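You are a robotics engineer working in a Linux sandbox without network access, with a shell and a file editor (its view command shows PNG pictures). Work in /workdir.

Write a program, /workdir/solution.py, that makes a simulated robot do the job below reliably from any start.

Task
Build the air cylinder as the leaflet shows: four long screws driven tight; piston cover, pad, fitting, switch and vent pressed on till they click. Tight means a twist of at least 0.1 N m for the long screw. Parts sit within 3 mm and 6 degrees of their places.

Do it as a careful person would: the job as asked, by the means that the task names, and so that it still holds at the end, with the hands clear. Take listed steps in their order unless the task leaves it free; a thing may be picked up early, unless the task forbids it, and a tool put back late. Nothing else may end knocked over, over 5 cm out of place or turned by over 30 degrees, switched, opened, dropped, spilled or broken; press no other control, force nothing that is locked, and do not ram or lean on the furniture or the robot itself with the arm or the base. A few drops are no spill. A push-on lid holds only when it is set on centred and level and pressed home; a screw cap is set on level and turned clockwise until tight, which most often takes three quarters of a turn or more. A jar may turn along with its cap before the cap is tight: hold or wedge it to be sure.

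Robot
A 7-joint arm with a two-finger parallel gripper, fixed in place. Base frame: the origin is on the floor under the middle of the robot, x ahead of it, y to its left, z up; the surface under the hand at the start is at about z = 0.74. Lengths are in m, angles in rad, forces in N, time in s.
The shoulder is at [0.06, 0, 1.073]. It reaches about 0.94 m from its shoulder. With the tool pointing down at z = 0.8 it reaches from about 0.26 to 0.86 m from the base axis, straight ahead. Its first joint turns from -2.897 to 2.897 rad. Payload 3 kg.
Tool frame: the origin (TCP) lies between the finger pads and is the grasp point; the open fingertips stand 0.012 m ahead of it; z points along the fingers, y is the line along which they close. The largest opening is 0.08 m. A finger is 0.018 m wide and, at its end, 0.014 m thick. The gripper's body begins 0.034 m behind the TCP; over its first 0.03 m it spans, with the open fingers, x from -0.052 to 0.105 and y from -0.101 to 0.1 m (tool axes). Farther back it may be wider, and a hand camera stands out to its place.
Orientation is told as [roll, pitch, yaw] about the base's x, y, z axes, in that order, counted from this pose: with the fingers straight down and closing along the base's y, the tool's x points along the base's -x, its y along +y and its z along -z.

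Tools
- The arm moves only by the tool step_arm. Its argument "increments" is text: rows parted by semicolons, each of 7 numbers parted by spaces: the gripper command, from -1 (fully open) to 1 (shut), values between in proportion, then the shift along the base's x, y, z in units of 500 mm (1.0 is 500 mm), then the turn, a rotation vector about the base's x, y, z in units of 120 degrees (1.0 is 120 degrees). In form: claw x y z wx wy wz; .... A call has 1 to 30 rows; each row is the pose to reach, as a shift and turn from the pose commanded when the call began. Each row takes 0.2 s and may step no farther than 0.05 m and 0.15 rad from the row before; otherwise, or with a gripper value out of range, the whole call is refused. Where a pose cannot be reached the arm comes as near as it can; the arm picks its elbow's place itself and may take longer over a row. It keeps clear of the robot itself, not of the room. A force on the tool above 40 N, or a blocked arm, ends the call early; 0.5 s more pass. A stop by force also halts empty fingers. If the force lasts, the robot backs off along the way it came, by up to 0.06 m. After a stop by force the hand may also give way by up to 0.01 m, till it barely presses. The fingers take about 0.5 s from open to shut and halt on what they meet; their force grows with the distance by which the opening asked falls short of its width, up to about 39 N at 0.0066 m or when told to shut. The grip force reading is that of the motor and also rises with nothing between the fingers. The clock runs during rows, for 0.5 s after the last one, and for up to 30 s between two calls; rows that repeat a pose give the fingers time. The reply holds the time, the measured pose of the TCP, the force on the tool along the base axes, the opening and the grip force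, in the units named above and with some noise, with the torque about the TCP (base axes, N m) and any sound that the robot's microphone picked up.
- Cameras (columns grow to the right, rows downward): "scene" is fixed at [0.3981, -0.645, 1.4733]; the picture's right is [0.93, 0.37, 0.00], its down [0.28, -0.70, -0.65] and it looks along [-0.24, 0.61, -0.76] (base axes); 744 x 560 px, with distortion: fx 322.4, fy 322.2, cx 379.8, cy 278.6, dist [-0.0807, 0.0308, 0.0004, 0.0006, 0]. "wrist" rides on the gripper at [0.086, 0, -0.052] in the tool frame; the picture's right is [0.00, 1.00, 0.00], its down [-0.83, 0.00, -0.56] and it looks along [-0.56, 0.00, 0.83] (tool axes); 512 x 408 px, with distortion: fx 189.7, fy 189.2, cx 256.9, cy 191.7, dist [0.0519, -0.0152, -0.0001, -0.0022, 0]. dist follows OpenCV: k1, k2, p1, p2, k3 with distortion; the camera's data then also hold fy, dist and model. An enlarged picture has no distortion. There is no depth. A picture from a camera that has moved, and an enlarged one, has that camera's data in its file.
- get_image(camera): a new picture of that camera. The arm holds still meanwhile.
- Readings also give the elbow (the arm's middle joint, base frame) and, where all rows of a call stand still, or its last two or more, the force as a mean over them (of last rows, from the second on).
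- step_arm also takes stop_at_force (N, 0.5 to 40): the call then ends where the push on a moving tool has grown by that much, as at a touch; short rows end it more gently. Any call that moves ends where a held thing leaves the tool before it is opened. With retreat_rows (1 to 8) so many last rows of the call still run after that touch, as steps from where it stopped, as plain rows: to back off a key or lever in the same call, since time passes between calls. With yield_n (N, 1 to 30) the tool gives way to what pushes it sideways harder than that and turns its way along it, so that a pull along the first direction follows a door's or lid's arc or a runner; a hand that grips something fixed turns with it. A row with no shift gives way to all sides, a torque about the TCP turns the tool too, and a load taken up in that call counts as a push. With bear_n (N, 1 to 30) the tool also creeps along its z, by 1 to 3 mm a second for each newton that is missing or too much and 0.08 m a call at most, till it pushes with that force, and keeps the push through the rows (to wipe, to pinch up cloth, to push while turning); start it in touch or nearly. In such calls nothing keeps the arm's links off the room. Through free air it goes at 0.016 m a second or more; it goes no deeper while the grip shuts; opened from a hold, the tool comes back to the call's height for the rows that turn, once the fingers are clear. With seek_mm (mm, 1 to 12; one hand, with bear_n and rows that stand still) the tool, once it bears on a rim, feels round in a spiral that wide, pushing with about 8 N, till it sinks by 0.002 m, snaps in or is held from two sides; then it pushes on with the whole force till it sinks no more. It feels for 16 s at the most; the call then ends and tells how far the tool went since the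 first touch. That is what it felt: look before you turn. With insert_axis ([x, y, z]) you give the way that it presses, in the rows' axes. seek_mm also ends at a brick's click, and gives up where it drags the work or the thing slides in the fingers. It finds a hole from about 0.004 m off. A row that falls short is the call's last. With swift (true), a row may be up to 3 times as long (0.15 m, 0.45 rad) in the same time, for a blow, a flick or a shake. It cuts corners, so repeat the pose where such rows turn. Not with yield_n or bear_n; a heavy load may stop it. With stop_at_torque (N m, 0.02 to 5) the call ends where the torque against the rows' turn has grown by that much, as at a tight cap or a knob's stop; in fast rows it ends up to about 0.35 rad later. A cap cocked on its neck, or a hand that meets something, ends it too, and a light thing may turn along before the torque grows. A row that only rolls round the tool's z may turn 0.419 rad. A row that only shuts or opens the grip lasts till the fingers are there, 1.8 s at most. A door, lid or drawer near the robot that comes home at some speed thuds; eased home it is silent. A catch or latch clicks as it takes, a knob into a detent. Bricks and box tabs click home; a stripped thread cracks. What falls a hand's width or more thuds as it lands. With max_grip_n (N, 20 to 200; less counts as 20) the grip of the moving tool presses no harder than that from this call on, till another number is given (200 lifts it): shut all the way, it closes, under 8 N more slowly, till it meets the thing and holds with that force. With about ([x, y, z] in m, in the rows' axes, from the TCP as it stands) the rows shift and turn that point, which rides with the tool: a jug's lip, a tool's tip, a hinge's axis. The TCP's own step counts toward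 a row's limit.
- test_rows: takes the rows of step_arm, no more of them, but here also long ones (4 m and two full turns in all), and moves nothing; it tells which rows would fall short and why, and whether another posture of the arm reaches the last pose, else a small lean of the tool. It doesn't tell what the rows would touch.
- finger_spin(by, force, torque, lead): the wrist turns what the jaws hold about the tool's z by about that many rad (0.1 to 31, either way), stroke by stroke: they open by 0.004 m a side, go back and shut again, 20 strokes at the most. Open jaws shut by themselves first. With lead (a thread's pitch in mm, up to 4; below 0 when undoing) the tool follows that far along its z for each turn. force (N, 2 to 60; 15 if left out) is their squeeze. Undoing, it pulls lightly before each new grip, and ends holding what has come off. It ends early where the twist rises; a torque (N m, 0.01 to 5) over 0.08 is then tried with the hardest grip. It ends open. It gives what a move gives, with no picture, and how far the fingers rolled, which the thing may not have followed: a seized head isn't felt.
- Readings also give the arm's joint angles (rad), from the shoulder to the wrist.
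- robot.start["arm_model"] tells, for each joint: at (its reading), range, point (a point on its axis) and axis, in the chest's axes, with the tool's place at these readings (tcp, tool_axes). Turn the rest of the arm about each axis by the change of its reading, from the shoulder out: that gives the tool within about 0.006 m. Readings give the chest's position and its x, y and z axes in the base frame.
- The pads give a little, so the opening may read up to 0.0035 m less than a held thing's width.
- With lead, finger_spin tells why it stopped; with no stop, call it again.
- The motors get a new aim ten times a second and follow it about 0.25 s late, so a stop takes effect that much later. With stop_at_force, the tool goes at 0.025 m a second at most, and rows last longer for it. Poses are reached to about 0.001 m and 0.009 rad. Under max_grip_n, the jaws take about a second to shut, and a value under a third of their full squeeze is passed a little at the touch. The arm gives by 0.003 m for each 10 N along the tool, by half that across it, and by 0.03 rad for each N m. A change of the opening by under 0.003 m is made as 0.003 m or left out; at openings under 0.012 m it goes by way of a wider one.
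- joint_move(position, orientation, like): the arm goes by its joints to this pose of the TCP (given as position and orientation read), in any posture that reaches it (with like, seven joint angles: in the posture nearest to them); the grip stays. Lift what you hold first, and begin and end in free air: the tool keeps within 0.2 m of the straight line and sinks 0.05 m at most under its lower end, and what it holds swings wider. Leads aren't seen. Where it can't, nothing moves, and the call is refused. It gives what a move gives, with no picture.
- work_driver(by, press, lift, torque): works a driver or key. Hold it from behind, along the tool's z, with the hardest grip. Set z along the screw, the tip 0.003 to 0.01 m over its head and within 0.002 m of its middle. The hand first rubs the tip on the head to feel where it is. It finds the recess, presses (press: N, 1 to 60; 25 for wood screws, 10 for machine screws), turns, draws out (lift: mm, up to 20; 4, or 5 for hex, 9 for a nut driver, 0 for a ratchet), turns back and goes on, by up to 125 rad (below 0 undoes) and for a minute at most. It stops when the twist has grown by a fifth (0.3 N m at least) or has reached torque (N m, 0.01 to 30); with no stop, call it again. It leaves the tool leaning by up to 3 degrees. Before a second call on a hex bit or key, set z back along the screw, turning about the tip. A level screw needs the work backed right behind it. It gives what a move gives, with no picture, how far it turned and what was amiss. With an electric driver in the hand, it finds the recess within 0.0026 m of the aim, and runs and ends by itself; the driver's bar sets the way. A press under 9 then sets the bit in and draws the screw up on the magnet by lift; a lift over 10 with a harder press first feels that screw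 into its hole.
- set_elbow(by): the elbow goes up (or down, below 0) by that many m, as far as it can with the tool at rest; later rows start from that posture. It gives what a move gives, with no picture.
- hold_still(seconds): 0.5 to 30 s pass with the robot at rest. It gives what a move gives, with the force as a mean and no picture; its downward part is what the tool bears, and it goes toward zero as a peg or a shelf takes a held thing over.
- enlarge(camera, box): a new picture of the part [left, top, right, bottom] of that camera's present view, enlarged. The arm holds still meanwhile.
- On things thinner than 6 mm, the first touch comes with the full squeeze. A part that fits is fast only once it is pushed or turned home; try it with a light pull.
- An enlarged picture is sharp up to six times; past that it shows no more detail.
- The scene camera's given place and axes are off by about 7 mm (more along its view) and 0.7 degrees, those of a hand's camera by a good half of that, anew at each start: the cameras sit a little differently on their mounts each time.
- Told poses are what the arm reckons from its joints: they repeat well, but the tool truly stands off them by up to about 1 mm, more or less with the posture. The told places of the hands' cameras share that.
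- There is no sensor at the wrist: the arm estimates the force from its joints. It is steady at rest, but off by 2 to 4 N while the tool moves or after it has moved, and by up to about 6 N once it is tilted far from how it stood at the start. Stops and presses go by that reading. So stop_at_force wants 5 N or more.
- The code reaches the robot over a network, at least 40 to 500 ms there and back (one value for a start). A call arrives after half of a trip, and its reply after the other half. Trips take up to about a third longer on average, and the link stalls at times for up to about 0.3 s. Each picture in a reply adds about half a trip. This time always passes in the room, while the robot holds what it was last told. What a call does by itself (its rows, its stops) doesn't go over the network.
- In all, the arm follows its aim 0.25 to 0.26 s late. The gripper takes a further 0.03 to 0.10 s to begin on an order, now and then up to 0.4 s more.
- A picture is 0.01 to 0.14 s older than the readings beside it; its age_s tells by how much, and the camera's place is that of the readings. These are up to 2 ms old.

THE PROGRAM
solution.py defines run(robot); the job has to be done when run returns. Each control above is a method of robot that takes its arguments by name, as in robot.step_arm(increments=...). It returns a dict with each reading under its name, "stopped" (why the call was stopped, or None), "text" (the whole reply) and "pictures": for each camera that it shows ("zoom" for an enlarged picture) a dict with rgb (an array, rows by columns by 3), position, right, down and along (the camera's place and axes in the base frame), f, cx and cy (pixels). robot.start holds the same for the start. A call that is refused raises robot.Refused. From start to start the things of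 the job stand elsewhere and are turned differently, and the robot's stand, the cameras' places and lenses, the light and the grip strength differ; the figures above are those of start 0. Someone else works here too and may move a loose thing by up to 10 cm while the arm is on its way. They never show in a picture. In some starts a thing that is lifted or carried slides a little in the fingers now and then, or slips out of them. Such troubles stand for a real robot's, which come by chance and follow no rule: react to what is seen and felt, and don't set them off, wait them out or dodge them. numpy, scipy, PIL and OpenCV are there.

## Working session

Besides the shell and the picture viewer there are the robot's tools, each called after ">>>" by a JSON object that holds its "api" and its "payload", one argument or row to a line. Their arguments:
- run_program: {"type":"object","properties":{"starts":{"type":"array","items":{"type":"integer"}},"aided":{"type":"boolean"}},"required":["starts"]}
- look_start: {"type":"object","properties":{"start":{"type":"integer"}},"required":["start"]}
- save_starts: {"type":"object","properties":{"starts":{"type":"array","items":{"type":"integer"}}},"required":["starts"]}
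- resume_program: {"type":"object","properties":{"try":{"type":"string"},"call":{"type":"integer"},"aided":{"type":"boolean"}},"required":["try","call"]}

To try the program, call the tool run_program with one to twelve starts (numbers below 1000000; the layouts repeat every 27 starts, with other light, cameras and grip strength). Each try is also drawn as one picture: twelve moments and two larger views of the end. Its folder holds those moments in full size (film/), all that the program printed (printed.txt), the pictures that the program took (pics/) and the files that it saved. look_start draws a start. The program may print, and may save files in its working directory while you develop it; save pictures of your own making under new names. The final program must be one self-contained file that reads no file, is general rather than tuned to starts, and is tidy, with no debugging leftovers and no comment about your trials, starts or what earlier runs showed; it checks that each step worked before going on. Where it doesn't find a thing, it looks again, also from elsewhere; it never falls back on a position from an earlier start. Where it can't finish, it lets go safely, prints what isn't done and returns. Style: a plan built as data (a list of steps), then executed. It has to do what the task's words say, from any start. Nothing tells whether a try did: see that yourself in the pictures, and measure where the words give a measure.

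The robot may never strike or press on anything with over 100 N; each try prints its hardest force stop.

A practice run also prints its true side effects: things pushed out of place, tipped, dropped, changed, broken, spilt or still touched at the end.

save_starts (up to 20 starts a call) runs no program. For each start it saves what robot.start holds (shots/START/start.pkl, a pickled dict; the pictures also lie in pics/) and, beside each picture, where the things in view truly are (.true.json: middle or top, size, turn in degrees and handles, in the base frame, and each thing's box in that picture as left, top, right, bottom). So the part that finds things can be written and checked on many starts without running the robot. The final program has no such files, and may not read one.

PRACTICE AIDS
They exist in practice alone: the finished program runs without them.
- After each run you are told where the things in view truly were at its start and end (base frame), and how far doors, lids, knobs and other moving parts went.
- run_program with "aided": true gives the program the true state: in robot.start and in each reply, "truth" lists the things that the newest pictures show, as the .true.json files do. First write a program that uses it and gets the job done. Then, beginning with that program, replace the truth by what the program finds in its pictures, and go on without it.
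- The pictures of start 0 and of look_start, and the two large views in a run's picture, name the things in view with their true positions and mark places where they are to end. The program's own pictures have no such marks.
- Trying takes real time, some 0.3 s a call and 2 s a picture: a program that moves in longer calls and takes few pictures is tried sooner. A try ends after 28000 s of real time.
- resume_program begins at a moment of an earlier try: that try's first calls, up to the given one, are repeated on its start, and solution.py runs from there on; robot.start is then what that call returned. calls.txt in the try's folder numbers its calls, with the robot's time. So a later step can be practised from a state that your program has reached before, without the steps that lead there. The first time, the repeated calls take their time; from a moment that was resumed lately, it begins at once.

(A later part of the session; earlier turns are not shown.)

```bash
cd /workdir; cat dev/src/30_models.py
```

```text
# ---------------------------------------------------------------- the things of the job

@dataclass(eq=False)
class Grip:
    """A way to hold a thing, in mm and degrees."""
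    point: tuple                # midway between the fingers, in the thing's frame
    width: float
    depth: float = 9            # how far the fingertips go down past the point
    spins: tuple = ()           # turns of the hand about the thing's axis; any if it is round
    tilts: tuple = (-90, 90)    # how far the camera's side may be lowered and raised
    closed: float = 0           # the opening to ask for; a soft thing is gripped lightly
    squash: float = 0.001       # the share of its width that it may lose between the fingers


@dataclass(eq=False)
class Kind:
    """What is known of a sort of thing beforehand."""
    name: str
    shape: Shape
    rests: list                 # the ways it stands or lies, as poses over a point of the bench
    folds: int = 0              # how often it looks the same in a turn about its axis; 0 if round
    grips: tuple = ()
    flips: bool = False         # either end may be up
    lean: float = 1 * DEG       # how far it may lean from a rest
    rise: float = 1 * MM        # how far it may lie above a rest
    phases: int = 1             # how many turns about its axis to try in a picture
    tumbles: tuple = ()         # further ways in which it may lie after a fall

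    def likenesses(self, steps=24):
        """The turns in its own frame that leave it as it was."""
        spins = spins_of(self.folds or steps)
        flip = pose(2 * self.shape.centre * UP, turn(EY * np.pi))
        return spins + [flip @ spin for spin in spins if self.flips]


@dataclass(eq=False)
class Thing:
    kind: Kind
    pose: np.ndarray

    @property
    def centre(self):
        return apply(self.pose, self.kind.shape.centre)

    @property
    def skin(self):
        return apply(self.pose, self.kind.shape.skin)

    @property
    def upright(self):
        return abs(self.pose[2, 2]) > 0.7

    @property
    def tumbled(self):
        ups = [self.pose[2, 2], -self.pose[2, 2]][:1 + self.kind.flips]
        return all(abs(rest[2, 2] - up) > 0.5 for rest, up in product(self.kind.rests, ups))

    @property
    def yaw(self):
        return heading(self.pose[:3, 0]) * bool(self.kind.folds) if self.upright else heading(self.pose[:3, 2])

    def distance(self, points):
        return self.kind.shape.distance(apply(inverse(self.pose), points))

    def hides(self, points, eye):
        back = inverse(self.pose)
        return self.kind.shape.hides(apply(back, points), apply(back, eye))


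def standing(height=0.0):
    return pose(UP * height * MM)


def lying(near, far):
    """The rest of a turned body on two points of its profile, (radius, height) in mm."""
    rot = turn(EY * (np.pi / 2 + np.arctan2(near[0] - far[0], far[1] - near[1])))
    return pose(-rot @ np.array([near[0], 0, near[1]]) * MM, rot)


def tipped(axis, degrees, height):
    """The rest of a thing that has tipped about an axis, with its origin at a height in mm."""
    return pose(UP * height * MM, turn(axis * degrees * DEG))


def ring_kind(name, paint, outer, inner, bevel=1.0):
    return Kind(name, Shape(ring(paint, outer, inner, 8, bevel)), [standing()], 0, [Grip((0, 0, 4), outer, 3)], True,
                tumbles=[tipped(EY, 90, outer / 2)])


def rack_kind(name, x, y, height):
    return Kind(name, Shape(Block("wood", (-x, -y, 0), (x, y, height))), [standing()], 2)


BOLTS = [(x, y) for x in (-21.05, 21.05) for y in (-21.05, 21.05)]
PORT, POCKET, VENT_HOLE = (52.2, 0), (-49.7, 0), (0, 46.6)

FIXTURE = Kind("fixture", Shape(
    Block("grey", (-90, -55, 0), (90, 55, 12), 0.7),
    Block("grey", (-63.3, -29, 12), (67.7, 29, 34), 0.5),
    Block("yellow", (-70, -53, 11.7), (70, -47.4, 12.1)),
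    Lathe("steel", [(19.8, 34), (19.8, 42.5), (18.3, 44)], [(6.05, 34), (6.05, 43), (7.05, 44)]),
    lines=[circle(5.67, 34, at) for at in BOLTS] + [circle(5.1, 34, PORT)] + rectangle(-55.1, -7.4, -44.3, 7.4, 34),
), [standing()], 1)
LEAFLET = Kind("leaflet", Shape(Block("paper", (-211, 0, -2), (211, 301, 0))), [tipped(EX, 60, 2)], 1)
DRIVER_RACK = rack_kind("driver rack", 95, 35, 70)
SCREW_RACK = rack_kind("screw rack", 85, 30, 58)
SWITCH_RACK = rack_kind("switch rack", 105, 30, 22)
CAP_HOLDER = rack_kind("cap holder", 55, 25, 11.3)
GASKET_HOLDER = Kind("gasket holder", Shape(
    Block("wood", (-30, -35, 0), (30, 35, 8)), Block("wood", (-8, -30, 8), (8, 30, 16))), [standing()], 2)
HAND_DRIVER = Kind("hand driver", Shape(
    Lathe("lemon", [(10, 85), (11, 105), (15, 130), (15, 185), (11, 197)])), [standing()])
BIT_TIP = 7
DRIVER = Kind("electric driver", Shape(
    Lathe("steel", [(0.8, BIT_TIP), (3.3, BIT_TIP + 5), (3.3, 92)], edges=False),
    Lathe("black", [(4.5, 92), (14.2, 99.5), (14.2, 117)]),
    Block("scarlet", (-4, -32, 104), (4, 0, 112), 0.8),
    Block("scarlet", (-21, -21, 117), (21, 21, 226), 6.5),
    lines=[MM * np.array([[x, y, 131.4], [x, y, 195.5]]) for x in (-21.05, 21.05) for y in (-13, 13)]
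    + [MM * np.array([[x, -13, z], [x, 13, z]]) for x in (-21.05, 21.05) for z in (131.4, 195.5)],
), [standing()], 1, [Grip((0, 0, 206), 42, spins=(0, 90, 180), tilts=(-90, 3))])

SWITCH = Kind("switch", Shape(
    Block("orange", (-4, -6, 0), (4, 6, 14), 1), Block("orange", (-6, -8, 14), (6, 8, 54), 1.3),
    lines=[circle(2, 54)]), [standing(8)], 2,
    [Grip((0, 0, 44), 16, spins=(0, 180)), Grip((0, 0, 44), 12, spins=(90, 270))],
    tumbles=[tipped(EY, 90, 6), tipped(EX, 90, 8)])
GASKET = Kind("gasket", Shape(ring("red", 49.8, 40.3, 4, 0, 0)), [standing(16)], 0,
              [Grip((0, 0, 3), 50, 3.5), Grip((0, 0, 4), 50, 3)], True, tumbles=[standing()])
FITTING = Kind("fitting", Shape(
    Lathe("steel", [(3, 0), (4, 1), (4, 11.45)]),
    Nut("steel", 15.8, 11.45, 18.6),
    Lathe("black", [(7.3, 18.6), (7.3, 33.8)]),
    Lathe("blue", [(7.7, 33.8), (7.7, 37.05), (7.3, 37.45)], [(2.9, 33.8), (2.9, 37.05), (3.3, 37.45)]),
), [lying((7.9, 18), (7.7, 37))], 0, [Grip((0, 0, 31), 15), Grip((0, 0, 35), 15), Grip((0, 0, 15), 17)],
    lean=3 * DEG, phases=5, tumbles=[tipped(EY, 180, 37.45)])
ROD = Kind("rod", Shape(
    Lathe("steel", [(4.8, 0), (5.8, 1), (5.8, 8), (18.5, 8), (18.5, 13)]),
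    Lathe("steel", [(10, 13), (10, 37), (9, 38)]),
    Lathe("steel", [(8, 38), (8, 141.5), (7, 142.5), (5, 142.5), (5, 154.5), (4, 155.5)]),
), [standing(), lying((18.5, 13), (8, 142))], 0,
    [Grip((0, 0, z), 16) for z in (131, 95, 70, 52)] + [Grip((0, 0, 29), 20)], rise=4 * MM)
SEAL = ring_kind("seal", "blue", 39.3, 20.6)
MAGNET = ring_kind("magnet", "brown", 37.1, 20.7)
COVER = ring_kind("piston cover", "white", 37.1, 16.5, 0)
SPRING = Kind("spring", Shape(Coil("steel", 11.55, 1, 40, 8)), [standing()], 0, [Grip((0, 0, 30), 25)], True,
              phases=8, tumbles=[tipped(EY, 90, 12.5)])
BUMPER = ring_kind("bumper", "yellow", 30.1, 16.5)
BARREL = Kind("barrel", Shape(ring("grey", 48, 40.3, 100, 0.5, 1.2)), [standing()], 0,
              [Grip((0, 0, 96), 48, 7), Grip((0, 0, 80), 48)], True, tumbles=[tipped(EY, 90, 24)])
CAP = Kind("front cap", Shape(
    Block("grey", (-28.8, -28.8, 0), (28.8, 59.6, 18), 0.5),
    Lathe("grey", [(18.8, -6), (19.8, -5), (19.8, 0)], edges=False),
    lines=[circle(3.9, 18, at) for at in BOLTS] + [circle(12.2, 18), circle(4.85, 18, VENT_HOLE)],
), [tipped(EX, -6, 7)], 1,
    [Grip((0, y, 14), 57.6, 5, (90, 270)) for y in (16, 34, -2, 48, -17)], lean=8 * DEG, rise=4 * MM,
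    tumbles=[tipped(EY, 180, 18), tipped(EX, 90, 28.8), tipped(EX, -90, 59.6)])
SCREW = Kind("long screw", Shape(
    Lathe("steel", [(2.3, 0), (3, 0.7), (3, 130.5), (5.4, 130.5), (5.4, 133.6), (4.5, 134.5)])),
    [standing(8)], 0, [Grip((0, 0, 119), 6, tilts=(-7, 7)), Grip((0, 0, 114), 6), Grip((0, 0, 95), 6)],
    tumbles=[lying((3, 0.7), (5.4, 132))])
BUSH = Kind("bush", Shape(
    Lathe("brass", [(10.75, 0), (10.75, 16.5), (15, 16.5), (15, 20.5), (14.5, 21)], [(8.3, 0), (8.3, 20), (9.3, 21)]),
), [standing()], 0, [Grip((0, 0, 19), 30, 5), Grip((0, 0, 6), 21.5)],
    tumbles=[lying((10.75, 0), (15, 16.5)), tipped(EY, 180, 21)])
WIPER = ring_kind("wiper", "green", 26, 16.5)
PAD = Kind("pad", Shape(Lathe("black", [(18, 0), (18, 20.7), (15.2, 23.5)]), lines=[circle(5.5, 0)]), [standing()], 0,
           [Grip((0, 0, 14), 36, closed=31, squash=0.05)], tumbles=[tipped(EY, 90, 18), tipped(EY, 180, 23.5)])
VENT = Kind("vent", Shape(
    Lathe("brass", [(2.95, 0), (3.95, 1), (3.95, 11)]),
    Nut("brass", 17, 11, 17),
    Lathe("ochre", [(8.5, 17), (7.5, 42), (5.5, 44)]),
), [lying((8.5, 17), (7.5, 42))], 0, [Grip((0, 0, 31), 16), Grip((0, 0, 37), 15.5), Grip((0, 0, 15), 18.3)],
    lean=3 * DEG, phases=5)

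LOOSE = [FITTING, ROD, SEAL, MAGNET, SEAL, COVER, SPRING, BUMPER, BARREL, CAP, BUSH, WIPER, PAD, VENT]
FURNITURE = {       # with what belongs to each piece, in its frame
    LEAFLET: [(LEAFLET, pose([0, 0.301, 0], turn(EX * -120 * DEG)))],
    DRIVER_RACK: [(DRIVER, pose([-0.0425, 0, 0])), (HAND_DRIVER, pose([0.0425, 0, 0]))],
    SCREW_RACK: [(SCREW, pose([x, 0, 0.008])) for x in (-0.06, -0.02, 0.02, 0.06)],
    SWITCH_RACK: [(SWITCH, pose([0.075, 0, 0.008]))],
    GASKET_HOLDER: [(GASKET, standing(16))],
    CAP_HOLDER: [],
}


@lru_cache
def fingers_shape(opening_mm):
    """The fingers in the tool's frame."""
    gap = opening_mm / 2
    return Shape(*[Block("black", (-x, side * (gap + y0), z0), (x, side * (gap + y1), z1)) for side in (-1, 1)
                   for x, y0, y1, z0, z1 in [(9, 0, 14, -6, 12), (10, 4, 20, -20, -6), (11, 4, 27, -35, -20)]])


PALM = Shape(Block("white", (-23, -104, -50), (23, 104, -34)), Block("white", (-28, -104, -70), (28, 104, -50)),
             Block("white", (-32, -104, -104), (32, 104, -70)), Block("black", (-53, -16, -77), (-23, 16, -34)))
WRIST = Shape(Block("black", (23, -7, -92), (75, 7, -55)), Block("black", (68, -16, -70), (91, 16, -34)),
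              Block("black", (91, -16, -66), (98, 16, -38)), Block("black", (98, -16, -62), (105, 16, -46)),
              Block("white", (-45, -45, -170), (45, 45, -104)), Block("white", (-33, -95, -152), (33, 95, -104)))


@lru_cache
def hand_kind(opening_mm):
    """What the wrist camera can see of the hand."""
    return Kind("hand", Shape(*fingers_shape(opening_mm).solids, *PALM.solids), [])
```

```bash
cd /workdir; cat dev/src/40_sight.py dev/src/45_finding.py
```

```text
# ---------------------------------------------------------------- pictures

# Mean and spread of each paint, as colours_of gives them, less the colour of the bench.
PAINTS = {
    "bench": ((0.0, 0.0, -0.1), (0.04, 0.04, 0.55)),
    "wood": ((0.38, -0.5, 0.0), (0.07, 0.11, 0.55)),
    "paper": ((0.19, -0.2, 0.25), (0.05, 0.06, 0.5)),
    "grey": ((0.13, -0.13, -0.05), (0.045, 0.045, 0.5)),
    "steel": ((0.16, -0.15, 0.05), (0.06, 0.06, 0.5)),
    "white": ((0.18, -0.19, 0.4), (0.05, 0.05, 0.3)),
    "black": ((0.11, -0.09, -1.05), (0.1, 0.1, 0.38)),
    "blue": ((-0.2, 0.32, -0.25), (0.14, 0.11, 0.4)),
    "brown": ((0.28, -0.18, -0.45), (0.08, 0.07, 0.3)),
    "yellow": ((0.3, -0.85, 0.15), (0.1, 0.25, 0.4)),
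    "brass": ((0.31, -0.65, -0.05), (0.1, 0.26, 0.6)),
    "ochre": ((0.39, -0.56, -0.4), (0.1, 0.22, 0.3)),
    "green": ((-0.3, -0.45, -0.1), (0.14, 0.18, 0.4)),
    "red": ((0.85, -0.38, -0.5), (0.25, 0.14, 0.5)),
    "scarlet": ((1.13, -0.25, -0.7), (0.17, 0.08, 0.5)),
    "lemon": ((0.44, -1.4, 0.0), (0.1, 0.3, 0.5)),
    "orange": ((0.68, -0.62, -0.2), (0.18, 0.15, 0.4)),
}


def colours_of(rgb):
    """Redness, blueness and brightness, as logarithms."""
    r, g, b = cv2.split(np.log(cv2.GaussianBlur(rgb.astype(np.float32), (0, 0), 0.7) + 8))
    return np.dstack([r - g, b - g, g])


def bench_colour(rgb):
    colours = colours_of(rgb)
    blue = colours[..., 1] - colours[..., 0]
    return np.median(colours[blue > np.percentile(blue, 85) - 0.12], 0)


class View:
    """An undistorted wrist picture, with the poses of the camera that took it and of the tool."""

    def __init__(self, picture, camera, tool, opening, bench):
        self.rgb = np.asarray(picture["rgb"])
        self.f, self.centre = picture["f"], np.array([picture["cx"], picture["cy"]]) - 0.5
        self.size = np.array(self.rgb.shape[1::-1])
        self.camera, self.tool, self.bench = camera, tool, bench
        self.hand = Thing(hand_kind(round(opening / MM)), tool)
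        self.tones = np.log(self.rgb.astype(np.float32) + 16)
        self.ridge_maps, self.paint_maps = {}, {}

    def project(self, points):
        """Pixels of points in the camera's frame."""
        return self.centre + self.f * points[..., :2] / np.maximum(points[..., 2:], 1e-3)

    def pixels(self, points):
        return self.project(apply(inverse(self.camera), points))

    def within(self, pixels, margin=0):
        return ((pixels >= margin) & (pixels <= self.size - 1 - margin)).all(-1)

    def shows(self, points, screens=()):
        """Which points are in the picture and not behind the hand or the screening things."""
        seen = self.within(self.pixels(points), 4)
        for thing in [self.hand, *screens]:
            seen[seen] = ~thing.hides(points[seen], self.camera[:3, 3])
        return seen

    @cached_property
    def clear(self):
        """1 where the hand leaves the picture free, else 0."""
        grid = np.stack(np.meshgrid(*(np.arange(0, n, 4) for n in self.size)), -1)
        rays = np.dstack([(grid - self.centre) / self.f, np.ones(grid.shape[:2])]).reshape(-1, 3)
        hidden = self.hand.hides(apply(self.camera, rays), self.camera[:3, 3]).reshape(grid.shape[:2])
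        return cv2.resize(cv2.erode(1 - hidden.astype(np.float32), np.ones((3, 3))), tuple(self.size))

    def beside(self, things):
        """The same view, in which what the things account for counts as not seen."""
        view = copy(self)
        view.clear = self.clear.copy()
        for thing in things:
            points = apply(inverse(self.camera), thing.skin)
            for paint in np.unique(thing.kind.shape.paints):
                pixels = self.project(points[(thing.kind.shape.paints == paint) & (points[:, 2] > 0.02)])
                if self.within(pixels).any():
                    outline = cv2.fillConvexPoly(0 * self.clear, cv2.convexHull(pixels.round().astype(np.int32)), 1)
                    matching = np.minimum(1, 2 * self.likeness(paint)) * cv2.dilate(outline, np.ones((3, 3)))
                    view.clear *= 1 - cv2.dilate(matching, np.ones((3, 3)))
        return view

    def likeness(self, paint):
        """How like a paint each pixel is, from 0 to 1."""
        if paint not in self.paint_maps:
            mean, spread = np.array(PAINTS[paint], np.float32)
            unlike = (((colours_of(self.rgb) - self.bench - mean) / spread) ** 2).sum(2)
            self.paint_maps[paint] = (1 / (1 + (unlike / 4) ** 2)).astype(np.float32)
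        return self.paint_maps[paint]

    def ridges(self, blur):
        """Edge strength (0 to 1) as a vector at twice the angle of the edge's normal."""
        if blur not in self.ridge_maps:
            soft = cv2.GaussianBlur(self.tones, (0, 0), max(1.0, blur / 2))
            gx, gy = (cv2.Sobel(soft, cv2.CV_32F, 1 - k, k, scale=max(1.0, blur / 2) / 8) for k in (0, 1))
            xx, yy, xy = (gx * gx).mean(2), (gy * gy).mean(2), (gx * gy).mean(2)
            floor = max(0.02 ** 2, 6 * float(np.median(xx + yy)))
            ridge = np.dstack([xx - yy, 2 * xy]) / (xx + yy + floor)[..., None]
            self.ridge_maps[blur] = cv2.GaussianBlur(ridge, (0, 0), blur / 2)
        return self.ridge_maps[blur]


def sample(image, pixels):
    """The image's values at an array of pixels, whose last axis is (column, row)."""
    return cv2.remap(image, pixels.astype(np.float32), None, cv2.INTER_LINEAR, borderMode=cv2.BORDER_REPLICATE)


@dataclass
class Sighting:
    """A shape in a view: place(x) is its pose for the unknowns x; screens are things that may hide it."""
    view: View
    shape: Shape
    place: object
    screens: list = field(default_factory=list)

    def edges(self, x, count):
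        """Visible edge points: their pixels, normals and motion with the unknowns."""
        t, view = self.place(x), self.view
        eye = apply(inverse(t), view.camera[:3, 3])
        step = max(self.shape.radius / count, 2.5 * length(eye - self.shape.centre) / view.f)
        points, ways = self.shape.edges(eye, step)
        seen = view.shows(apply(t, points), self.screens)
        points, ways = points[seen], ways[seen]
        pixels = view.pixels(apply(t, points))
        along = unit(view.pixels(apply(t, points + ways * 1e-4)) - pixels)
        motion = np.stack([(view.pixels(apply(self.place(x + 1e-5 * d), points)) - pixels) / 1e-5
                           for d in np.eye(len(x))], -1)
        return pixels, along[:, ::-1] * [1, -1], motion


def search_edges(sightings, x, spread, rng):
    """The unknowns near x at which most model edges lie on picture edges: a
    random search that narrows down, on ever sharper pictures."""
    edges = [s.edges(x, 10) for s in sightings]
    motion = np.concatenate([m for _, _, m in edges]) * spread
    if len(motion) < 10:
        return x
    reach = np.sqrt((motion ** 2).sum((1, 2)).mean())
    tries = rng.normal(size=(1500, len(x)))
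    scatter = np.minimum(1, 1 / (np.sqrt((motion ** 2).sum(1).mean(0)) + 1e-9))
    for blur in [b for b in (12, 8, 5, 3, 2) if b <= max(reach / 3, 2)][-4:] + [2]:
        score = np.zeros(len(tries))
        for sighting, (pixels, normal, moves) in zip(sightings, edges):
            if len(pixels):
                ridge = sample(sighting.view.ridges(blur), pixels + np.tensordot(tries * spread, moves, (1, 2)))
                double = np.stack([normal[:, 0] ** 2 - normal[:, 1] ** 2, 2 * normal[:, 0] * normal[:, 1]], 1)
                score += ridge.reshape(len(tries), -1) @ double.ravel()
        score = score / len(motion) - 0.004 * (tries ** 2).sum(1)
        best = tries[np.argsort(-score)[:40]]
        jitter = rng.normal(size=(600, len(x))) * np.minimum(0.6, scatter * blur * 0.6)
        tries = np.vstack([best, best[(rng.random(600) ** 2 * 40).astype(int)] + jitter])
    return x + best[0] * spread


def nearest_edges(view, pixels, normal, width):
    """For each point: how far along its normal the likeliest picture edge lies, and its weight."""
    steps = np.arange(-np.ceil(2.5 * width) - 2, np.ceil(2.5 * width) + 2.1, 0.5)
    across = pixels[:, None] + steps[:, None] * normal[:, None]
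    along = normal[:, None, ::-1] * [1, -1]
    profile = sum(sample(view.tones, across + k * along) for k in (-1.5, -0.5, 0.5, 1.5)) / 4
    slope = np.sqrt(((profile[:, 3:] - profile[:, :-3]) ** 2).mean(2)) / 1.5
    slope = (slope[:, 1:] + slope[:, :-1]) / 2
    before, here, after = slope[:, :-2], slope[:, 1:-1], slope[:, 2:]
    offset = steps[3:-3] + 0.25 * (before - after) / np.minimum(before - 2 * here + after, -1e-9)
    strength = np.where((here > before) & (here >= after), here ** 2 / (here ** 2 + 0.025 ** 2), 0)
    pick = (np.arange(len(pixels)), (strength * np.exp(-0.5 * (offset / width) ** 2)).argmax(1))
    return np.where(strength[pick] > 0, offset[pick], 0), strength[pick]


def fit_edges(sightings, spread):
    """Finds the unknowns (0 +- spread) that lay the shapes' edges on the pictures'.
    Returns them with the share of the edges in view, at first or at last, that the pictures bear out."""
    spread = np.asarray(spread, float)
    x, support = np.zeros(len(spread)), 0.0
    expected = sum(len(sighting.edges(x, 25)[0]) for sighting in sightings)
    x = search_edges(sightings, x, spread, np.random.default_rng(0))
    for width in (2.5, 2.0, 1.5, 1.2, 1.0):
        rows, offsets, weights = [], [], []
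        for sighting in sightings:
            pixels, normal, motion = sighting.edges(x, 25)
            if len(pixels):
                offset, weight = nearest_edges(sighting.view, pixels, normal, width)
                rows.append((motion * normal[..., None]).sum(1) * spread)
                offsets.append(offset)
                weights.append(weight)
        if not rows:
            return x, 0.0
        rows, offsets, weights = np.vstack(rows), np.concatenate(offsets), np.concatenate(weights)
        step = np.zeros(len(x))
        for _ in range(4):
            trust = weights / (1 + ((offsets - rows @ step) / width) ** 2) ** 2
            gain = rows.T * trust * 0.1
            step = np.linalg.solve(gain @ rows + np.eye(len(x)), gain @ offsets - x / spread)
        x = x + step * spread
        support = float(trust.sum() / (max(len(trust), expected) + 8))
    return x, support


def measure(thing, views, spread, screens=(), frame=None):
    """The thing where the views show it, and the share of its edges that they bear out. The spread is that of
    its shift along and turn about a frame's axes (the base's, at its centre), and maybe of its squash along y."""
    frame = pose(thing.centre) if frame is None else frame
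    fits = []
    for spin in spins_of(thing.kind.phases):
        def place(x, within=inverse(frame) @ thing.pose @ spin):
            return frame @ pose(x[:3], turn(x[3:6])) @ np.diag([1, 1 - sum(x[6:]), 1, 1]) @ within

        x, support = fit_edges([Sighting(view, thing.kind.shape, place, in_line(screens, thing, view))
                                for view in views], spread)
        fits.append((Thing(thing.kind, place(x[:6])), support))
    return max(fits, key=lambda fit: fit[1])


def in_line(things, target, view):
    """Those of the things that may stand between a view's camera and the target."""
    way = unit(target.centre - view.camera[:3, 3])
    return [thing for thing in things if length(np.cross(thing.centre - target.centre, way))
            < thing.kind.shape.radius + target.kind.shape.radius + 10 * MM]



# ---------------------------------------------------------------- finding things by their paints

@lru_cache
def probes(kind):
    """Points on a kind's skin, by paint, and points just off it, where its paints should not show."""
    shape, rng = kind.shape, np.random.default_rng(0)
    gap, count = 6 * MM + 0.015 * shape.radius, int(120 + 2e4 * shape.radius ** 2)
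    on = {str(paint): rng.permutation(shape.skin[shape.paints == paint])[:count] for paint in np.unique(shape.paints)}
    corners = np.vstack([shape.edges(shape.centre + way, 2 * MM)[0] for way in [*np.eye(3), *-np.eye(3)]])
    around = corners[rng.integers(len(corners), size=4000)] + gap * unit(rng.normal(size=(4000, 3)))
    return on, around[shape.distance(around) > 0.7 * gap][:count + 150]


def paint_score(on, around, weights=None):
    """High only where each paint shows on the thing and none of them around it."""
    return np.sqrt(np.exp(np.average(np.log(np.array(on) + 0.03), 0, weights)) * np.maximum(1 - around, 0))


class PaintTest:
    """Tells how well the colours in some views bear out poses near that of a thing."""

    def __init__(self, thing, views, screens):
        on, around = probes(thing.kind)
        self.groups = [([paint], []) for paint in on] + [(list(on), [])]
        for view in views:
            eye, near = view.camera[:3, 3], in_line(screens, thing, view)
            for (_, group), points in zip(self.groups, [*on.values(), around]):
                far = apply(thing.pose, points)
                if points is around:
                    far = eye + (far - eye) * (eye[2] - BENCH_Z) / np.maximum(eye[2] - far[:, 2:], 0.02)
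                seen = ~thing.hides(far, eye) & view.shows(far, near)
                if seen.any():
                    group.append((view, points[seen]))

    def scores(self, poses):
        means = []
        for paints, group in self.groups:
            total, count = np.zeros(len(poses)), 8
            for view, points in group:
                seen = inverse(view.camera) @ np.array(poses)
                pixels = view.project(points @ seen[:, :3, :3].transpose(0, 2, 1) + seen[:, None, :3, 3])
                weight = sample(view.clear, pixels)
                total += (weight * np.max([sample(view.likeness(paint), pixels) for paint in paints], 0)).sum(1)
                count = count + 0.7 * weight.sum(1) + 0.3 * len(points)
            means.append(total / count)
        weights = [min(20, 0.1 + sum(len(points) for _, points in group)) for _, group in self.groups[:-1]]
        return paint_score(means[:-1], means[-1], weights)


def slide_to_fit(thing, views, screens):
    """The thing slid and turned on the bench till its paints fit best."""
    rng, radius = np.random.default_rng(0), thing.kind.shape.radius
    scale = 2 * MM + 0.12 * radius
    while scale > 0.7 * MM:
        moves = rng.normal(size=(120, 6)) * scale * np.array([1, 1, 0, 0, 0, 1 / radius])
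        poses = [thing.pose] + [nudged(thing.pose, move, thing.centre) for move in moves]
        thing = Thing(thing.kind, poses[PaintTest(thing, views, screens).scores(poses).argmax()])
        scale *= 0.65
    return thing


class Sweep:
    """The paints in some views, laid on level grids about a pose on the bench."""
    CELL, LEVEL = 2.5 * MM, 6 * MM

    def __init__(self, views, middle, reach, known=(), fallen=()):
        self.views, self.known, self.fallen, self.layers = [view.beside(known) for view in views], known, fallen, {}
        self.count = np.ceil(2 * np.array(reach) / self.CELL).astype(int)
        self.corner = middle @ pose([-reach[0], -reach[1], 0])

    def layer(self, paint, level):
        """The mean likeness to a paint over the views; for paint None, how many views there are."""
        if (paint, level) not in self.layers:
            total = 0
            for view in self.views:
                t = inverse(view.camera) @ shifted(self.corner, UP * level * self.LEVEL)
                lens = np.array([[view.f, 0, view.centre[0]], [0, view.f, view.centre[1]], [0, 0, 1]])
                image = view.clear * (view.likeness(paint) if paint else 1)
                total = total + cv2.warpPerspective(image, lens @ (t[:3, [0, 1, 3]] * [self.CELL, self.CELL, 1]),
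                                                    tuple(self.count), flags=cv2.INTER_LINEAR | cv2.WARP_INVERSE_MAP)
            self.layers[paint, level] = (total + 0.01) / (self.layer(None, level) + 0.1) if paint else total
        return self.layers[paint, level]

    @cached_property
    def bare(self):
        """The contours of the stretches of bare bench."""
        blue = cv2.morphologyEx((self.layer("bench", 0) > 0.4).astype(np.uint8), cv2.MORPH_OPEN, np.ones((5, 5)))
        contours = cv2.findContours(blue, cv2.RETR_EXTERNAL, cv2.CHAIN_APPROX_SIMPLE)[0]
        return [contour for contour in contours if cv2.contourArea(contour) > 0.002 / self.CELL ** 2]

    @cached_property
    def bench(self):
        """1 on the grid within the bench's outline and a little beyond, else 0."""
        within = np.zeros(self.count[::-1], np.uint8)
        if self.bare:
            cv2.fillConvexPoly(within, cv2.convexHull(np.vstack(self.bare)), 1)
        return cv2.dilate(within, np.ones((7, 7)))

    def outline(self):
        """The corners of the bench's largest bare stretch, in the base frame."""
        cells = cv2.convexHull(max(self.bare, key=cv2.contourArea))[:, 0]
        return apply(self.corner, np.c_[cells, np.zeros(len(cells))] * self.CELL)

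    def on_bench(self, point):
        column, row = np.clip(apply(inverse(self.corner), point)[:2] / self.CELL, 0, self.count - 1).astype(int)
        return self.bench[row, column] > 0

    def mean_over(self, paints, points, stride):
        """For each place on the grid: the paints' mean likeness at points that are counted from it."""
        nx, ny = self.count
        total = np.zeros((ny, nx), np.float32)[::stride, ::stride].copy()
        for x, y, level in np.round(points / [self.CELL, self.CELL, self.LEVEL]).astype(int):
            for paint in paints:
                part = self.layer(paint, level)[max(y, y % stride)::stride, max(x, x % stride)::stride]
                room = total[max(0, -(y // stride)):, max(0, -(x // stride)):]
                rows, columns = np.minimum(part.shape, room.shape)
                room[:rows, :columns] += part[:rows, :columns]
        return total / max(len(points), 1)

    def ledges(self):
        """The level tops of the known things, each as its height above the bench and its cells on the grid."""
        for thing in self.known:
            for block in thing.kind.shape.solids:
                if isinstance(block, Block) and thing.upright and block.half[:2].min() > 0.022:
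                    corners = apply(inverse(self.corner) @ thing.pose,
                                    block.centre + block.half * [[-1, -1, 1], [1, -1, 1], [1, 1, 1], [-1, 1, 1]])
                    cells = cv2.fillConvexPoly(0 * self.bench, (corners[:, :2] / self.CELL).astype(np.int32), 1)
                    if cells.any():
                        yield corners[:, 2].mean(), cells

    def guesses(self, kind):
        """The places where a thing of a kind may be, by its paints alone; the likeliest first."""
        on, around = probes(kind)
        rests, floors, peaks = list(kind.rests), [(0.0, self.bench)], []
        if kind in self.fallen:
            rests += kind.tumbles
            floors += self.ledges()
        for rest, (floor, cells) in product(rests, floors):
            rest = shifted(rest, UP * floor - flat(apply(rest, kind.shape.centre)))
            ground = apply(rest, around)
            ground = ground[(ground[:, 2] > floor) & ~Thing(kind, rest).hides(ground - UP, UP * 9)]
            groups = [([paint], apply(rest, points[:60 // len(on)])) for paint, points in on.items()]
            groups.append((list(on), ground[:30]))
            extent = np.linalg.norm(apply(rest, kind.shape.skin)[:, :2], axis=1).max()
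            stride = max(1, round(extent / 12 / self.CELL))
            margin = 1 + 2 * int(max(0, extent - 0.1) / self.CELL)
            within = cv2.erode(cells, np.ones((margin, margin)))[::stride, ::stride]
            folds = kind.folds if abs(rest[2, 2]) > 0.9 else 1
            for yaw in np.arange(0, 2 * np.pi / folds, np.clip(8 * MM / extent, 0.1, 0.3)) if folds else [0]:
                spin = pose(rot=turn(UP * yaw))
                means = [self.mean_over(paints, apply(spin, points), stride) for paints, points in groups]
                score = paint_score(means[:-1], means[-1]) * within
                tops = (score >= cv2.dilate(score, np.ones((7, 7)))) & (score > 0.35)
                peaks += [(score[row, column], np.array([column, row, 0]) * stride * self.CELL, spin @ rest)
                          for row, column in np.argwhere(tops)]
        peaks.sort(key=lambda peak: -peak[0])
        return (Thing(kind, self.corner @ shifted(rest, place)) for _, place, rest in peaks[:1500])

    def spots(self, kinds, count):
        """Where on the bench the paints of the kinds show most, apart from the known things."""
        paints = {paint for kind in kinds for paint in probes(kind)[0]}
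        showing = np.max([self.layer(paint, 1) for paint in paints], 0) * cv2.erode(self.bench, np.ones((15, 15)))
        showing = cv2.GaussianBlur(showing, (0, 0), 2.5)
        for _ in range(count):
            _, most, _, cell = cv2.minMaxLoc(showing)
            if most > 0.2:
                yield apply(self.corner, np.r_[cell, 0] * self.CELL)
            cv2.circle(showing, cell, int(0.07 / self.CELL), 0, -1)


def alike(a, b):
    """Whether two poses of a thing lie so near that fitting leads from one to the other."""
    across, _, along = (a.pose[:3, :3] * b.pose[:3, :3]).sum(0)
    return (length(a.centre - b.centre) < 6 * MM + 0.5 * a.kind.shape.radius
            and (abs(along) if a.kind.flips else along) > 0.8 and [1, across, abs(across)][a.kind.folds] > 0.8)


def clash(a, b):
    """Whether two things would take up the same room."""
    if length(a.centre - b.centre) > a.kind.shape.radius + b.kind.shape.radius:
        return False
    a, b = sorted([a, b], key=lambda thing: thing.kind.shape.radius)
    return (b.distance(a.skin[::3]) < 0).mean() > (0.5 if b.kind is SCREW_RACK and a.kind is SCREW else 0.3)


def fillings(rack):
    """The things that belong to a piece of furniture, for each way round that it may stand."""
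    return [[Thing(kind, rack.pose @ spin @ place) for kind, place in FURNITURE.get(rack.kind, [])]
            for spin in spins_of(rack.kind.folds)]


def resting_spread(kind, shift):
    return [shift, shift, kind.rise, kind.lean, kind.lean, min(0.15, 1.5 * shift / kind.shape.radius)]


def verified(thing, views, spread, screens):
    """A thing measured in some views, as (score, thing): how well edges and paints bear it out."""
    thing, support = measure(thing, views, spread, screens)
    return support * PaintTest(thing, views, screens).scores([thing.pose])[0], thing


def findings(kind, sweep, count=3):
    """The likeliest places of things of a kind beside the known ones, each as (score, thing)."""
    guesses, known, count = [], sweep.known, count + len(kind.tumbles) * (kind in sweep.fallen)
    racked = [thing for rack in known for filling in fillings(rack) for thing in filling if thing.kind is kind]
    for guess in [*racked, *sweep.guesses(kind)]:
        if not any(alike(guess, other) for other in guesses) and not any(clash(guess, other) for other in known):
            guesses.append(guess)
            if len(guesses) == 3 * count + len(racked):
                break
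    slid = []
    for guess in guesses:
        views = [view for view in sweep.views if view.shows(guess.skin[::7]).mean() > 0.15]
        guess = slide_to_fit(guess, views, known)
        if views and sweep.on_bench(guess.centre):
            slid.append((PaintTest(guess, views, known).scores([guess.pose])[0], guess, views))
    found = []
    for _, guess, views in sorted(slid, key=lambda entry: -entry[0])[:count]:
        score, thing = verified(guess, views, resting_spread(kind, 2.5 * MM), known)
        found.append((score * (0.9 if thing.tumbled else 1), thing))
    return sorted(found, key=lambda finding: -finding[0])


def identify(kinds, views, middle, reach, known, fallen, least):
    """The things of the listed kinds that the views show beside the known ones, within a reach
    of a pose. Where two kinds fit the same spot, the better fit takes it."""
    wanted, found = list(kinds), []
    for _ in range(2):
        sweep = Sweep(views, middle, reach, known + found, fallen)
        options = [finding for kind in dict.fromkeys(wanted)
                   for finding in findings(kind, sweep, 2 + wanted.count(kind))]
        for score, thing in sorted(options, key=lambda option: -option[0]):
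            if score > least and thing.kind in wanted and not any(clash(thing, other) for other in known + found):
                wanted.remove(thing.kind)
                found.append(thing)
                NOTE("  found", thing.kind.name, score=score, at=thing.centre / MM)
    return found


def contents(rack, views):
    """The things that belong to a piece of furniture, the way round that fits the views."""
    return max(fillings(rack),
               key=lambda things: sum(PaintTest(thing, views, [rack]).scores([thing.pose])[0] for thing in things))
```

```bash
cd /workdir; cat dev/src/50_arm.py dev/src/60_room.py
```

```text
# ---------------------------------------------------------------- the arm

class Chain:
    """The arm's kinematics."""

    def __init__(self, start):
        model = start["arm_model"]
        chest = pose(start["chest position"], np.array(start["chest axes"]).T)
        self.at = np.array(model["at"])
        self.low, self.high = np.array(model["range"]).T + [[0.04], [-0.04]]
        self.low[3] = 0.5
        self.points = apply(chest, model["point"])
        self.axes = unit(np.array(model["axis"]) @ chest[:3, :3].T)
        self.tool = chest @ pose(model["tcp"], Rotation.from_matrix(np.array(model["tool_axes"]).T).as_matrix())
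        self.shoulder = self.points[0]

    def forward(self, q):
        """The tool's pose, and each joint's point and axis."""
        rot, shift = np.eye(3), np.zeros(3)
        points, axes = np.empty((7, 3)), np.empty((7, 3))
        for k in range(7):
            points[k], axes[k] = rot @ self.points[k] + shift, rot @ self.axes[k]
            rot = rot @ turn(self.axes[k] * (q[k] - self.at[k]))
            shift = points[k] - rot @ self.points[k]
        return pose(shift, rot) @ self.tool, points, axes

    def balls(self, q):
        """Balls that hold the wrist and the forearm: their centres and radii."""
        _, points, axes = self.forward(q)
        wrist, fore, side, motor = points[4], axes[4], axes[5], points[6] - 0.107 * axes[6]
        balls = [(motor, 0.052), (motor - 0.04 * axes[6], 0.052), ((motor + wrist) / 2, 0.055), (wrist, 0.062),
                 (wrist + 0.07 * side, 0.062), (wrist + 0.08 * side - 0.08 * fore, 0.05),
                 (wrist + 0.06 * side - 0.16 * fore, 0.05), (wrist - 0.25 * fore, 0.075), (points[3], 0.1)]
        return np.array([centre for centre, _ in balls]), np.array([radius for _, radius in balls])

    def strain(self, q):
        """How awkward a posture is: joints near their ends, the elbow or wrist swung out."""
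        share = (2 * q - self.low - self.high) / (self.high - self.low)
        return (share ** 8).sum(-1) + 0.15 * q[..., 2] ** 2 + 0.03 * q[..., 4] ** 2

    def solve(self, goal, q, relax=False):
        """The posture near q with the tool at goal, or None. With relax it eases the strain, too."""
        q = np.array(q, float)
        for k in range(50):
            tool, points, axes = self.forward(q)
            error = np.r_[goal[:3, 3] - tool[:3, 3], 0.3 * rotvec_of(goal[:3, :3] @ tool[:3, :3].T)]
            easing = relax and k < 25
            if length(error) < 2e-4 and not easing:
                return q
            jacobian = np.hstack([np.cross(axes, tool[:3, 3] - points), 0.3 * axes]).T
            pull = -0.3 * (self.strain(q + 1e-4 * np.eye(7)) - self.strain(q)) / 1e-4 if easing else np.zeros(7)
            for _ in range(2):
                step = pull + jacobian.T @ np.linalg.solve(jacobian @ jacobian.T + 1e-4 * np.eye(6),
                                                           error - jacobian @ pull)
                stuck = ((q <= self.low) & (step < 0)) | ((q >= self.high) & (step > 0))
                if not stuck.any():
                    break
                jacobian[:, stuck], pull[stuck] = 0, 0
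            q = np.clip(q + step / max(1, np.abs(step).max() / 0.4), self.low, self.high)
        return None

    def may_reach(self, goal):
        return length(goal[:3, 3] - 0.21 * goal[:3, 2] - self.shoulder) < 0.81

    def postures(self, goal):
        """Postures with the tool at goal, the easiest first."""
        if not self.may_reach(goal):
            return []
        found = []
        for roll in (0.0,) if goal[2, 2] < -0.9 else (0.0, -1.4, 1.4):
            seed = np.array([heading(goal[:3, 3] - 0.2 * goal[:3, 2] - self.shoulder), 0.3, 0, 1.9, roll, 1.0, 0])
            tool = self.forward(seed)[0]
            across = tool[:3, :3].T @ turn_between(goal[:3, 2], tool[:3, 2]) @ goal[:3, 0]
            middle = (self.low[6] + self.high[6]) / 2
            seed[6] = np.clip(middle + wrap(heading(across) - middle), self.low[6], self.high[6])
            q = self.solve(goal, seed, relax=True)
            if q is not None and all(length(q - other) > 0.3 for other in found):
                found.append(q)
        return sorted(found, key=self.strain)


class Arm:
    """Moves the tool and keeps the latest readings."""

    def __init__(self, robot):
        self.robot = robot
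        self.chain = Chain(robot.start)
        self.claw = -1.0
        self.offset = np.zeros(3)
        self.sounds = ""            # what the microphone has picked up since this was last emptied
        self.read(robot.start)

    def read(self, reply):
        rot = Rotation.from_euler("xyz", reply["orientation"]).as_matrix() @ TOOL_DOWN
        self.tool = pose(reply["position"] - self.offset, rot)
        self.joints = np.array(reply["joint angles"])
        self.opening = reply["gripper_width"]
        self.force, self.twist = np.array(reply["ft_force"]), reply["moment"][2]
        self.stopped = reply.get("stopped")
        self.sounds += f" {reply.get('heard', '')}"

    def rows(self, steps, **options):
        """One call of step_arm; the steps are shifts and turns from the pose at its start."""
        scaled = np.array(steps) / np.repeat([0.5, 120 * DEG], 3)
        text = "; ".join(" ".join(f"{value:.6f}" for value in [self.claw, *row]) for row in scaled)
        self.read(self.robot.step_arm(increments=text, **options))

    def move(self, *goals, speed=0.23, **options):
        """Goes straight from goal to goal, at one speed or one for each. Returns whether it got there."""
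        path = [self.tool]
        for goal, pace in zip(goals, np.broadcast_to(speed, len(goals))):
            start = path[-1]
            count = max(length(goal[:3, 3] - start[:3, 3]) / (0.2 * pace),
                        length(rotvec_of(goal[:3, :3] @ start[:3, :3].T)) / 0.13)
            path += [blend(start, goal, share) for share in np.linspace(0, 1, int(count + 1.98))[1:]]
        for first in range(1, len(path), 30):
            self.rows([np.r_[t[:3, 3] - self.tool[:3, 3], rotvec_of(t[:3, :3] @ self.tool[:3, :3].T)]
                       for t in path[first:first + 30]], **options)
            if self.stopped:
                return False
        return True

    def swing(self, goal, joints):
        """Goes to a pose by the joints or, if the robot refuses that, by rows along the same way."""
        angles = Rotation.from_matrix(goal[:3, :3] @ TOOL_DOWN).as_euler("xyz")
        try:
            self.read(self.robot.joint_move(position=goal[:3, 3].tolist(), orientation=angles.tolist(),
                                            like=joints.tolist()))
        except self.robot.Refused:
            self.move(*[self.chain.forward(q)[0] for q in np.linspace(self.joints, joints, 6)[1:]])
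        return not self.stopped

    def aim_fingers(self, opening):
        """Sets the opening that the fingers take with the next move."""
        self.claw = 1 - 2 * min(opening, WIDE_OPEN) / WIDE_OPEN

    def fingers(self, opening):
        self.aim_fingers(opening)
        self.rows([np.zeros(6)])

    def bear_down(self, force, **options):
        """Creeps straight down till the tool pushes with a force, and keeps that up for a while."""
        self.rows([np.zeros(6)] * 8, bear_n=force, insert_axis=[0, 0, -1], **options)


def told_pose(picture):
    axes = np.stack([picture["right"], picture["down"], picture["along"]], 1)
    return pose(picture["position"], Rotation.from_matrix(axes).as_matrix())


class Camera:
    """The wrist camera."""
    PITCH = 34.16 * DEG
    AXES = turn(-EY * PITCH) @ turn(UP * np.pi / 2)

    def __init__(self, arm):
        self.arm = arm
        self.lens = arm.robot.start["pictures"]["wrist"]
        self.told_mount = pose(apply(inverse(arm.tool), self.lens["position"]), self.AXES)
        self.error = pose()         # where the camera truly is, seen from where it is told to be
        self.bench = None
        self.pairs = []             # readings of the tool, each with the camera's told pose

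    @property
    def mount(self):
        return self.told_mount @ self.error

    def box(self, points):
        """The part of the picture that holds the points."""
        lens = self.lens
        size = np.array(lens["rgb"].shape[1::-1])
        seen = apply(inverse(self.arm.tool @ self.mount), points)
        rays = np.clip(seen[:, :2] / np.maximum(seen[:, 2:], 1e-3), -1.3, 1.3)
        matrix = np.array([[lens["f"], 0, lens["cx"]], [0, lens.get("fy", lens["f"]), lens["cy"]], [0, 0, 1]])
        pixels = cv2.projectPoints(np.c_[rays, np.ones(len(rays))], np.zeros(3), np.zeros(3), matrix,
                                   np.array(lens.get("dist", np.zeros(5)), float))[0][:, 0]
        low, high = np.clip([pixels.min(0), pixels.max(0)], 0, size)
        half = size / 2 * np.clip(((high - low) / size).max(), 1 / 6, 1)
        middle = np.clip((low + high) / 2, half, size - half)
        return [int(round(value)) for value in [*(middle - half), *(middle + half)]]

    def look(self, points, margin=10 * MM):
        """An enlarged view of the points and a margin about them."""
        points = np.vstack([np.atleast_2d(points) + margin * way for way in [*np.eye(3), *-np.eye(3)]])
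        picture = self.arm.robot.enlarge(camera="wrist", box=self.box(points))["pictures"]["zoom"]
        told = told_pose(picture)
        self.pairs.append((self.arm.tool, told))
        if self.bench is None:
            self.bench = bench_colour(picture["rgb"])
        return View(picture, told @ self.error, told @ inverse(self.told_mount), self.arm.opening, self.bench)

    def facing(self, place, target, yaw):
        """The tool's pose at which the camera stands at a place and sees the target clear of the fingers."""
        rot = turn_between(-UP, target - place) @ tool_axes(yaw, self.PITCH - 14 * DEG)
        return pose(place - rot @ self.mount[:3, 3], rot)

    def calibrate(self, sightings):
        """Finds how the camera truly sits from several (view, fixture as measured in it). Returns the fixture."""
        points = FIXTURE.shape.skin[::40]
        first = sightings[0][1]

        def misfit(x):
            error, fixture = nudged(pose(), x[:6]), nudged(first.pose, x[6:])
            gaps = [view.project(apply(inverse(view.camera @ error) @ fixture, points))
                    - view.pixels(apply(seen.pose, points)) for view, seen in sightings]
            level = np.r_[(fixture[2, 3] - BENCH_Z) / MM, fixture[:2, 2] / 0.002]
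            return np.r_[np.ravel(gaps) * 2 / len(points) ** 0.5, x[:3] / (6 * MM), x[3:6] / 0.008, level]

        x = least_squares(misfit, np.zeros(12), x_scale=MM).x
        self.error = nudged(pose(), x[:6])
        self.match_readings()
        return Thing(FIXTURE, nudged(first.pose, x[6:]))

    def match_readings(self):
        """Tells the camera's place on the tool from the level offset that the tool's readings have."""
        rows = np.vstack([np.c_[told[:3, :3] @ self.AXES.T, -np.eye(3)[:, :2]] for _, told in self.pairs])
        x = np.linalg.lstsq(rows, np.ravel([told[:3, 3] - tool[:3, 3] for tool, told in self.pairs]), rcond=None)[0]
        self.told_mount, self.arm.offset = pose(x[:3], self.AXES), np.r_[x[3:], 0]
        self.arm.tool = shifted(self.arm.tool, -self.arm.offset)

# ---------------------------------------------------------------- keeping clear

@lru_cache
def hand_boxes(opening_mm):
    """The hand's boxes in the tool's frame: centres, half sizes, and which of them are fingers."""
    fingers = fingers_shape(opening_mm).solids
    boxes = [*fingers, *PALM.solids, *WRIST.solids]
    return (np.array([box.centre for box in boxes]), np.array([box.half for box in boxes]),
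            np.arange(len(boxes)) < len(fingers))


def hand_lowest(tool, opening):
    """The height of the lowest corner of each of the hand's boxes."""
    centres, halves, _ = hand_boxes(round(opening / MM))
    return apply(tool, centres)[:, 2] - halves @ np.abs(tool[2, :3])


def lift_needed(tool, opening, points, margin):
    """How far above a pose the hand has to stop, as it comes straight down, to keep a margin from the
    points (its body keeps 2 mm more) and to clear the bench. Zero if it gets there."""
    centres, halves, is_finger = hand_boxes(round(opening / MM))
    lift = max(0.0, (BENCH_Z + np.where(is_finger, 1, 5) * MM - hand_lowest(tool, opening)).max() - 1e-6)
    halves = halves + margin + 2 * MM * ~is_finger[:, None]
    middles, spans = apply(tool, centres), halves @ np.abs(tool[:3, :3].T)
    x, y, z = points[points[:, 2] > (middles - spans)[:, 2].min()].T
    box, point = np.nonzero((z > (middles - spans)[:, 2:]) & (np.abs(x - middles[:, :1]) < spans[:, :1])
                            & (np.abs(y - middles[:, 1:2]) < spans[:, 1:2]))
    local = (np.stack([x[point], y[point], z[point]], 1) - middles[box]) @ tool[:3, :3]
    enter, leave = box_crossing(local, -tool[2, :3], halves[box])
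    return leave[leave > enter].max(initial=lift)


def tops(points, cell=3 * MM):
    """Of the points that stand one above the other, the highest."""
    points = points[np.argsort(-points[:, 2])]
    return points[np.unique(np.round(points[:, :2] / cell) @ [1, 10000], return_index=True)[1]]


def obstacles(things, *without):
    return tops(np.vstack([np.empty((0, 3))] + [thing.skin for thing in things if thing not in without]))


def arm_room(chain, joints, points):
    """How far the wrist and the forearm stay from the bench and the points."""
    centres, radii = chain.balls(joints)
    room = (centres[:, 2] - radii).min() - BENCH_Z
    gaps = points[points[:, 2] > BENCH_Z + room - 0.05, None] - centres
    gaps[..., 2] = np.minimum(gaps[..., 2], 0)
    return (np.linalg.norm(gaps, axis=-1) - radii).min(initial=room)


def around(points, place, radius):
    return points[np.linalg.norm(points[:, :2] - place[:2], axis=1) < radius]


class Pilot:
    """Takes the hand, and what it holds, from place to place above the things on the bench."""
    CRUISE = 0.2

    def __init__(self, arm, things):
        self.arm, self.chain, self.things = arm, arm.chain, things
        self.load = None            # the held thing, with its pose in the tool's frame
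        self.grip = None            # how that is held

    def load_skin(self, tool):
        return apply(tool, self.load.skin[::5]) if self.load else np.empty((0, 3))

    def height(self, tool):
        """How far above the bench the hand and its load are."""
        return min(hand_lowest(tool, self.arm.opening).min(), self.load_skin(tool)[:, 2].min(initial=9)) - BENCH_Z

    def raised(self, tool, height):
        return shifted(tool, UP * max(0.0, height - self.height(tool)))

    def lifted(self, joints, height, reach=1.0):
        """A posture with the hand raised to a height and drawn in to a reach, if the arm can do that."""
        tool = self.chain.forward(joints)[0]
        out = flat(tool[:3, 3] - self.chain.shoulder)
        higher = self.chain.solve(self.raised(shifted(tool, unit(out) * min(0.0, reach - length(out))), height), joints)
        return joints if higher is None else higher

    def swing_is_clear(self, start, end, points):
        floor = min(self.CRUISE, *(self.height(self.chain.forward(joints)[0]) for joints in (start, end))) - 0.03
        points = points[points[:, 2] > BENCH_Z + floor - 0.03]
        for joints in np.linspace(start, end, int(np.abs(end - start).max() / 0.04) + 2):
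            tool = self.chain.forward(joints)[0]
            load, near = self.load_skin(tool), around(points, tool[:3, 3], 0.3)
            if (self.height(tool) < floor or arm_room(self.chain, joints, points) < 0.02
                    or lift_needed(tool, self.arm.opening, near, 0.015) > 0
                    or (len(load) and len(near) and cKDTree(load).query(near)[0].min() < 0.02)):
                return False
        return True

    def legs(self, start, end):
        """The swing between two postures, cut into legs that keep near a straight line."""
        path = np.array([self.chain.forward(joints)[0][:3, 3] for joints in np.linspace(start, end, 9)])
        if (np.linalg.norm(path - np.linspace(path[0], path[-1], 9), axis=1).max() < 0.15
                and path[:, 2].min() > min(path[0, 2], path[-1, 2]) - 0.035):
            return [end]
        return self.legs(start, (start + end) / 2) + self.legs((start + end) / 2, end)

    def route(self, joints, points):
        """The lowest clear way to above a posture, direct or else nearer to the shoulder:
        the pose to rise to, and the postures to swing through."""
        for detour in (False, True):
            start, end = self.arm.joints, joints
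            for height in np.arange(2, 20) * self.CRUISE / 8:
                start, end = self.lifted(start, height), self.lifted(end, height)
                stops = [start, *[self.lifted(stop, height, 0.6) for stop in (start, end) if detour], end]
                swings = list(zip(stops, stops[1:]))
                if height >= self.CRUISE and all(self.swing_is_clear(*swing, points) for swing in swings):
                    return self.chain.forward(start)[0], [leg for swing in swings for leg in self.legs(*swing)]
        raise Trouble("there is no clear way for the arm")

    def holds(self):
        return self.arm.opening / MM > 0.3 * self.grip.width + 0.7 * self.grip.closed

    def require_load(self):
        if self.load and not self.holds():
            kind, self.load = self.load.kind, None
            raise Lost(kind)

    def require(self, arrived):
        self.require_load()
        if not arrived:
            raise Trouble(f"the arm was stopped on its way ({self.arm.stopped})")

    def travel(self, goal, joints):
        """Up, across and straight down to a pose; slowly where the hand passes close by something."""
        arm, points = self.arm, obstacles(self.things)
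        apart = inverse(goal) @ at_height(arm.tool, goal[2, 3])
        if length(apart[:3, 3]) > 12 * MM or length(rotvec_of(apart[:3, :3])) > 8 * DEG:
            there = self.chain.solve(goal, joints)
            top, legs = self.route(joints if there is None else there, points)
            self.require(top[2, 3] < arm.tool[2, 3] + 3 * MM or arm.move(top))
            for leg in legs:
                self.require(arm.swing(self.chain.forward(leg)[0], leg))
            if arm.tool[2, 3] < goal[2, 3] + 3 * MM:
                return
        level = max(arm.tool[2, 3], goal[2, 3])
        tight = goal[2, 3] + lift_needed(goal, arm.opening, around(points, goal[:3, 3], 0.2), 10 * MM)
        self.require(arm.move(at_height(arm.tool, level), at_height(goal, level), at_height(goal, min(tight, level)),
                              goal, speed=[0.1, 0.1, 0.23, 0.05]))
```

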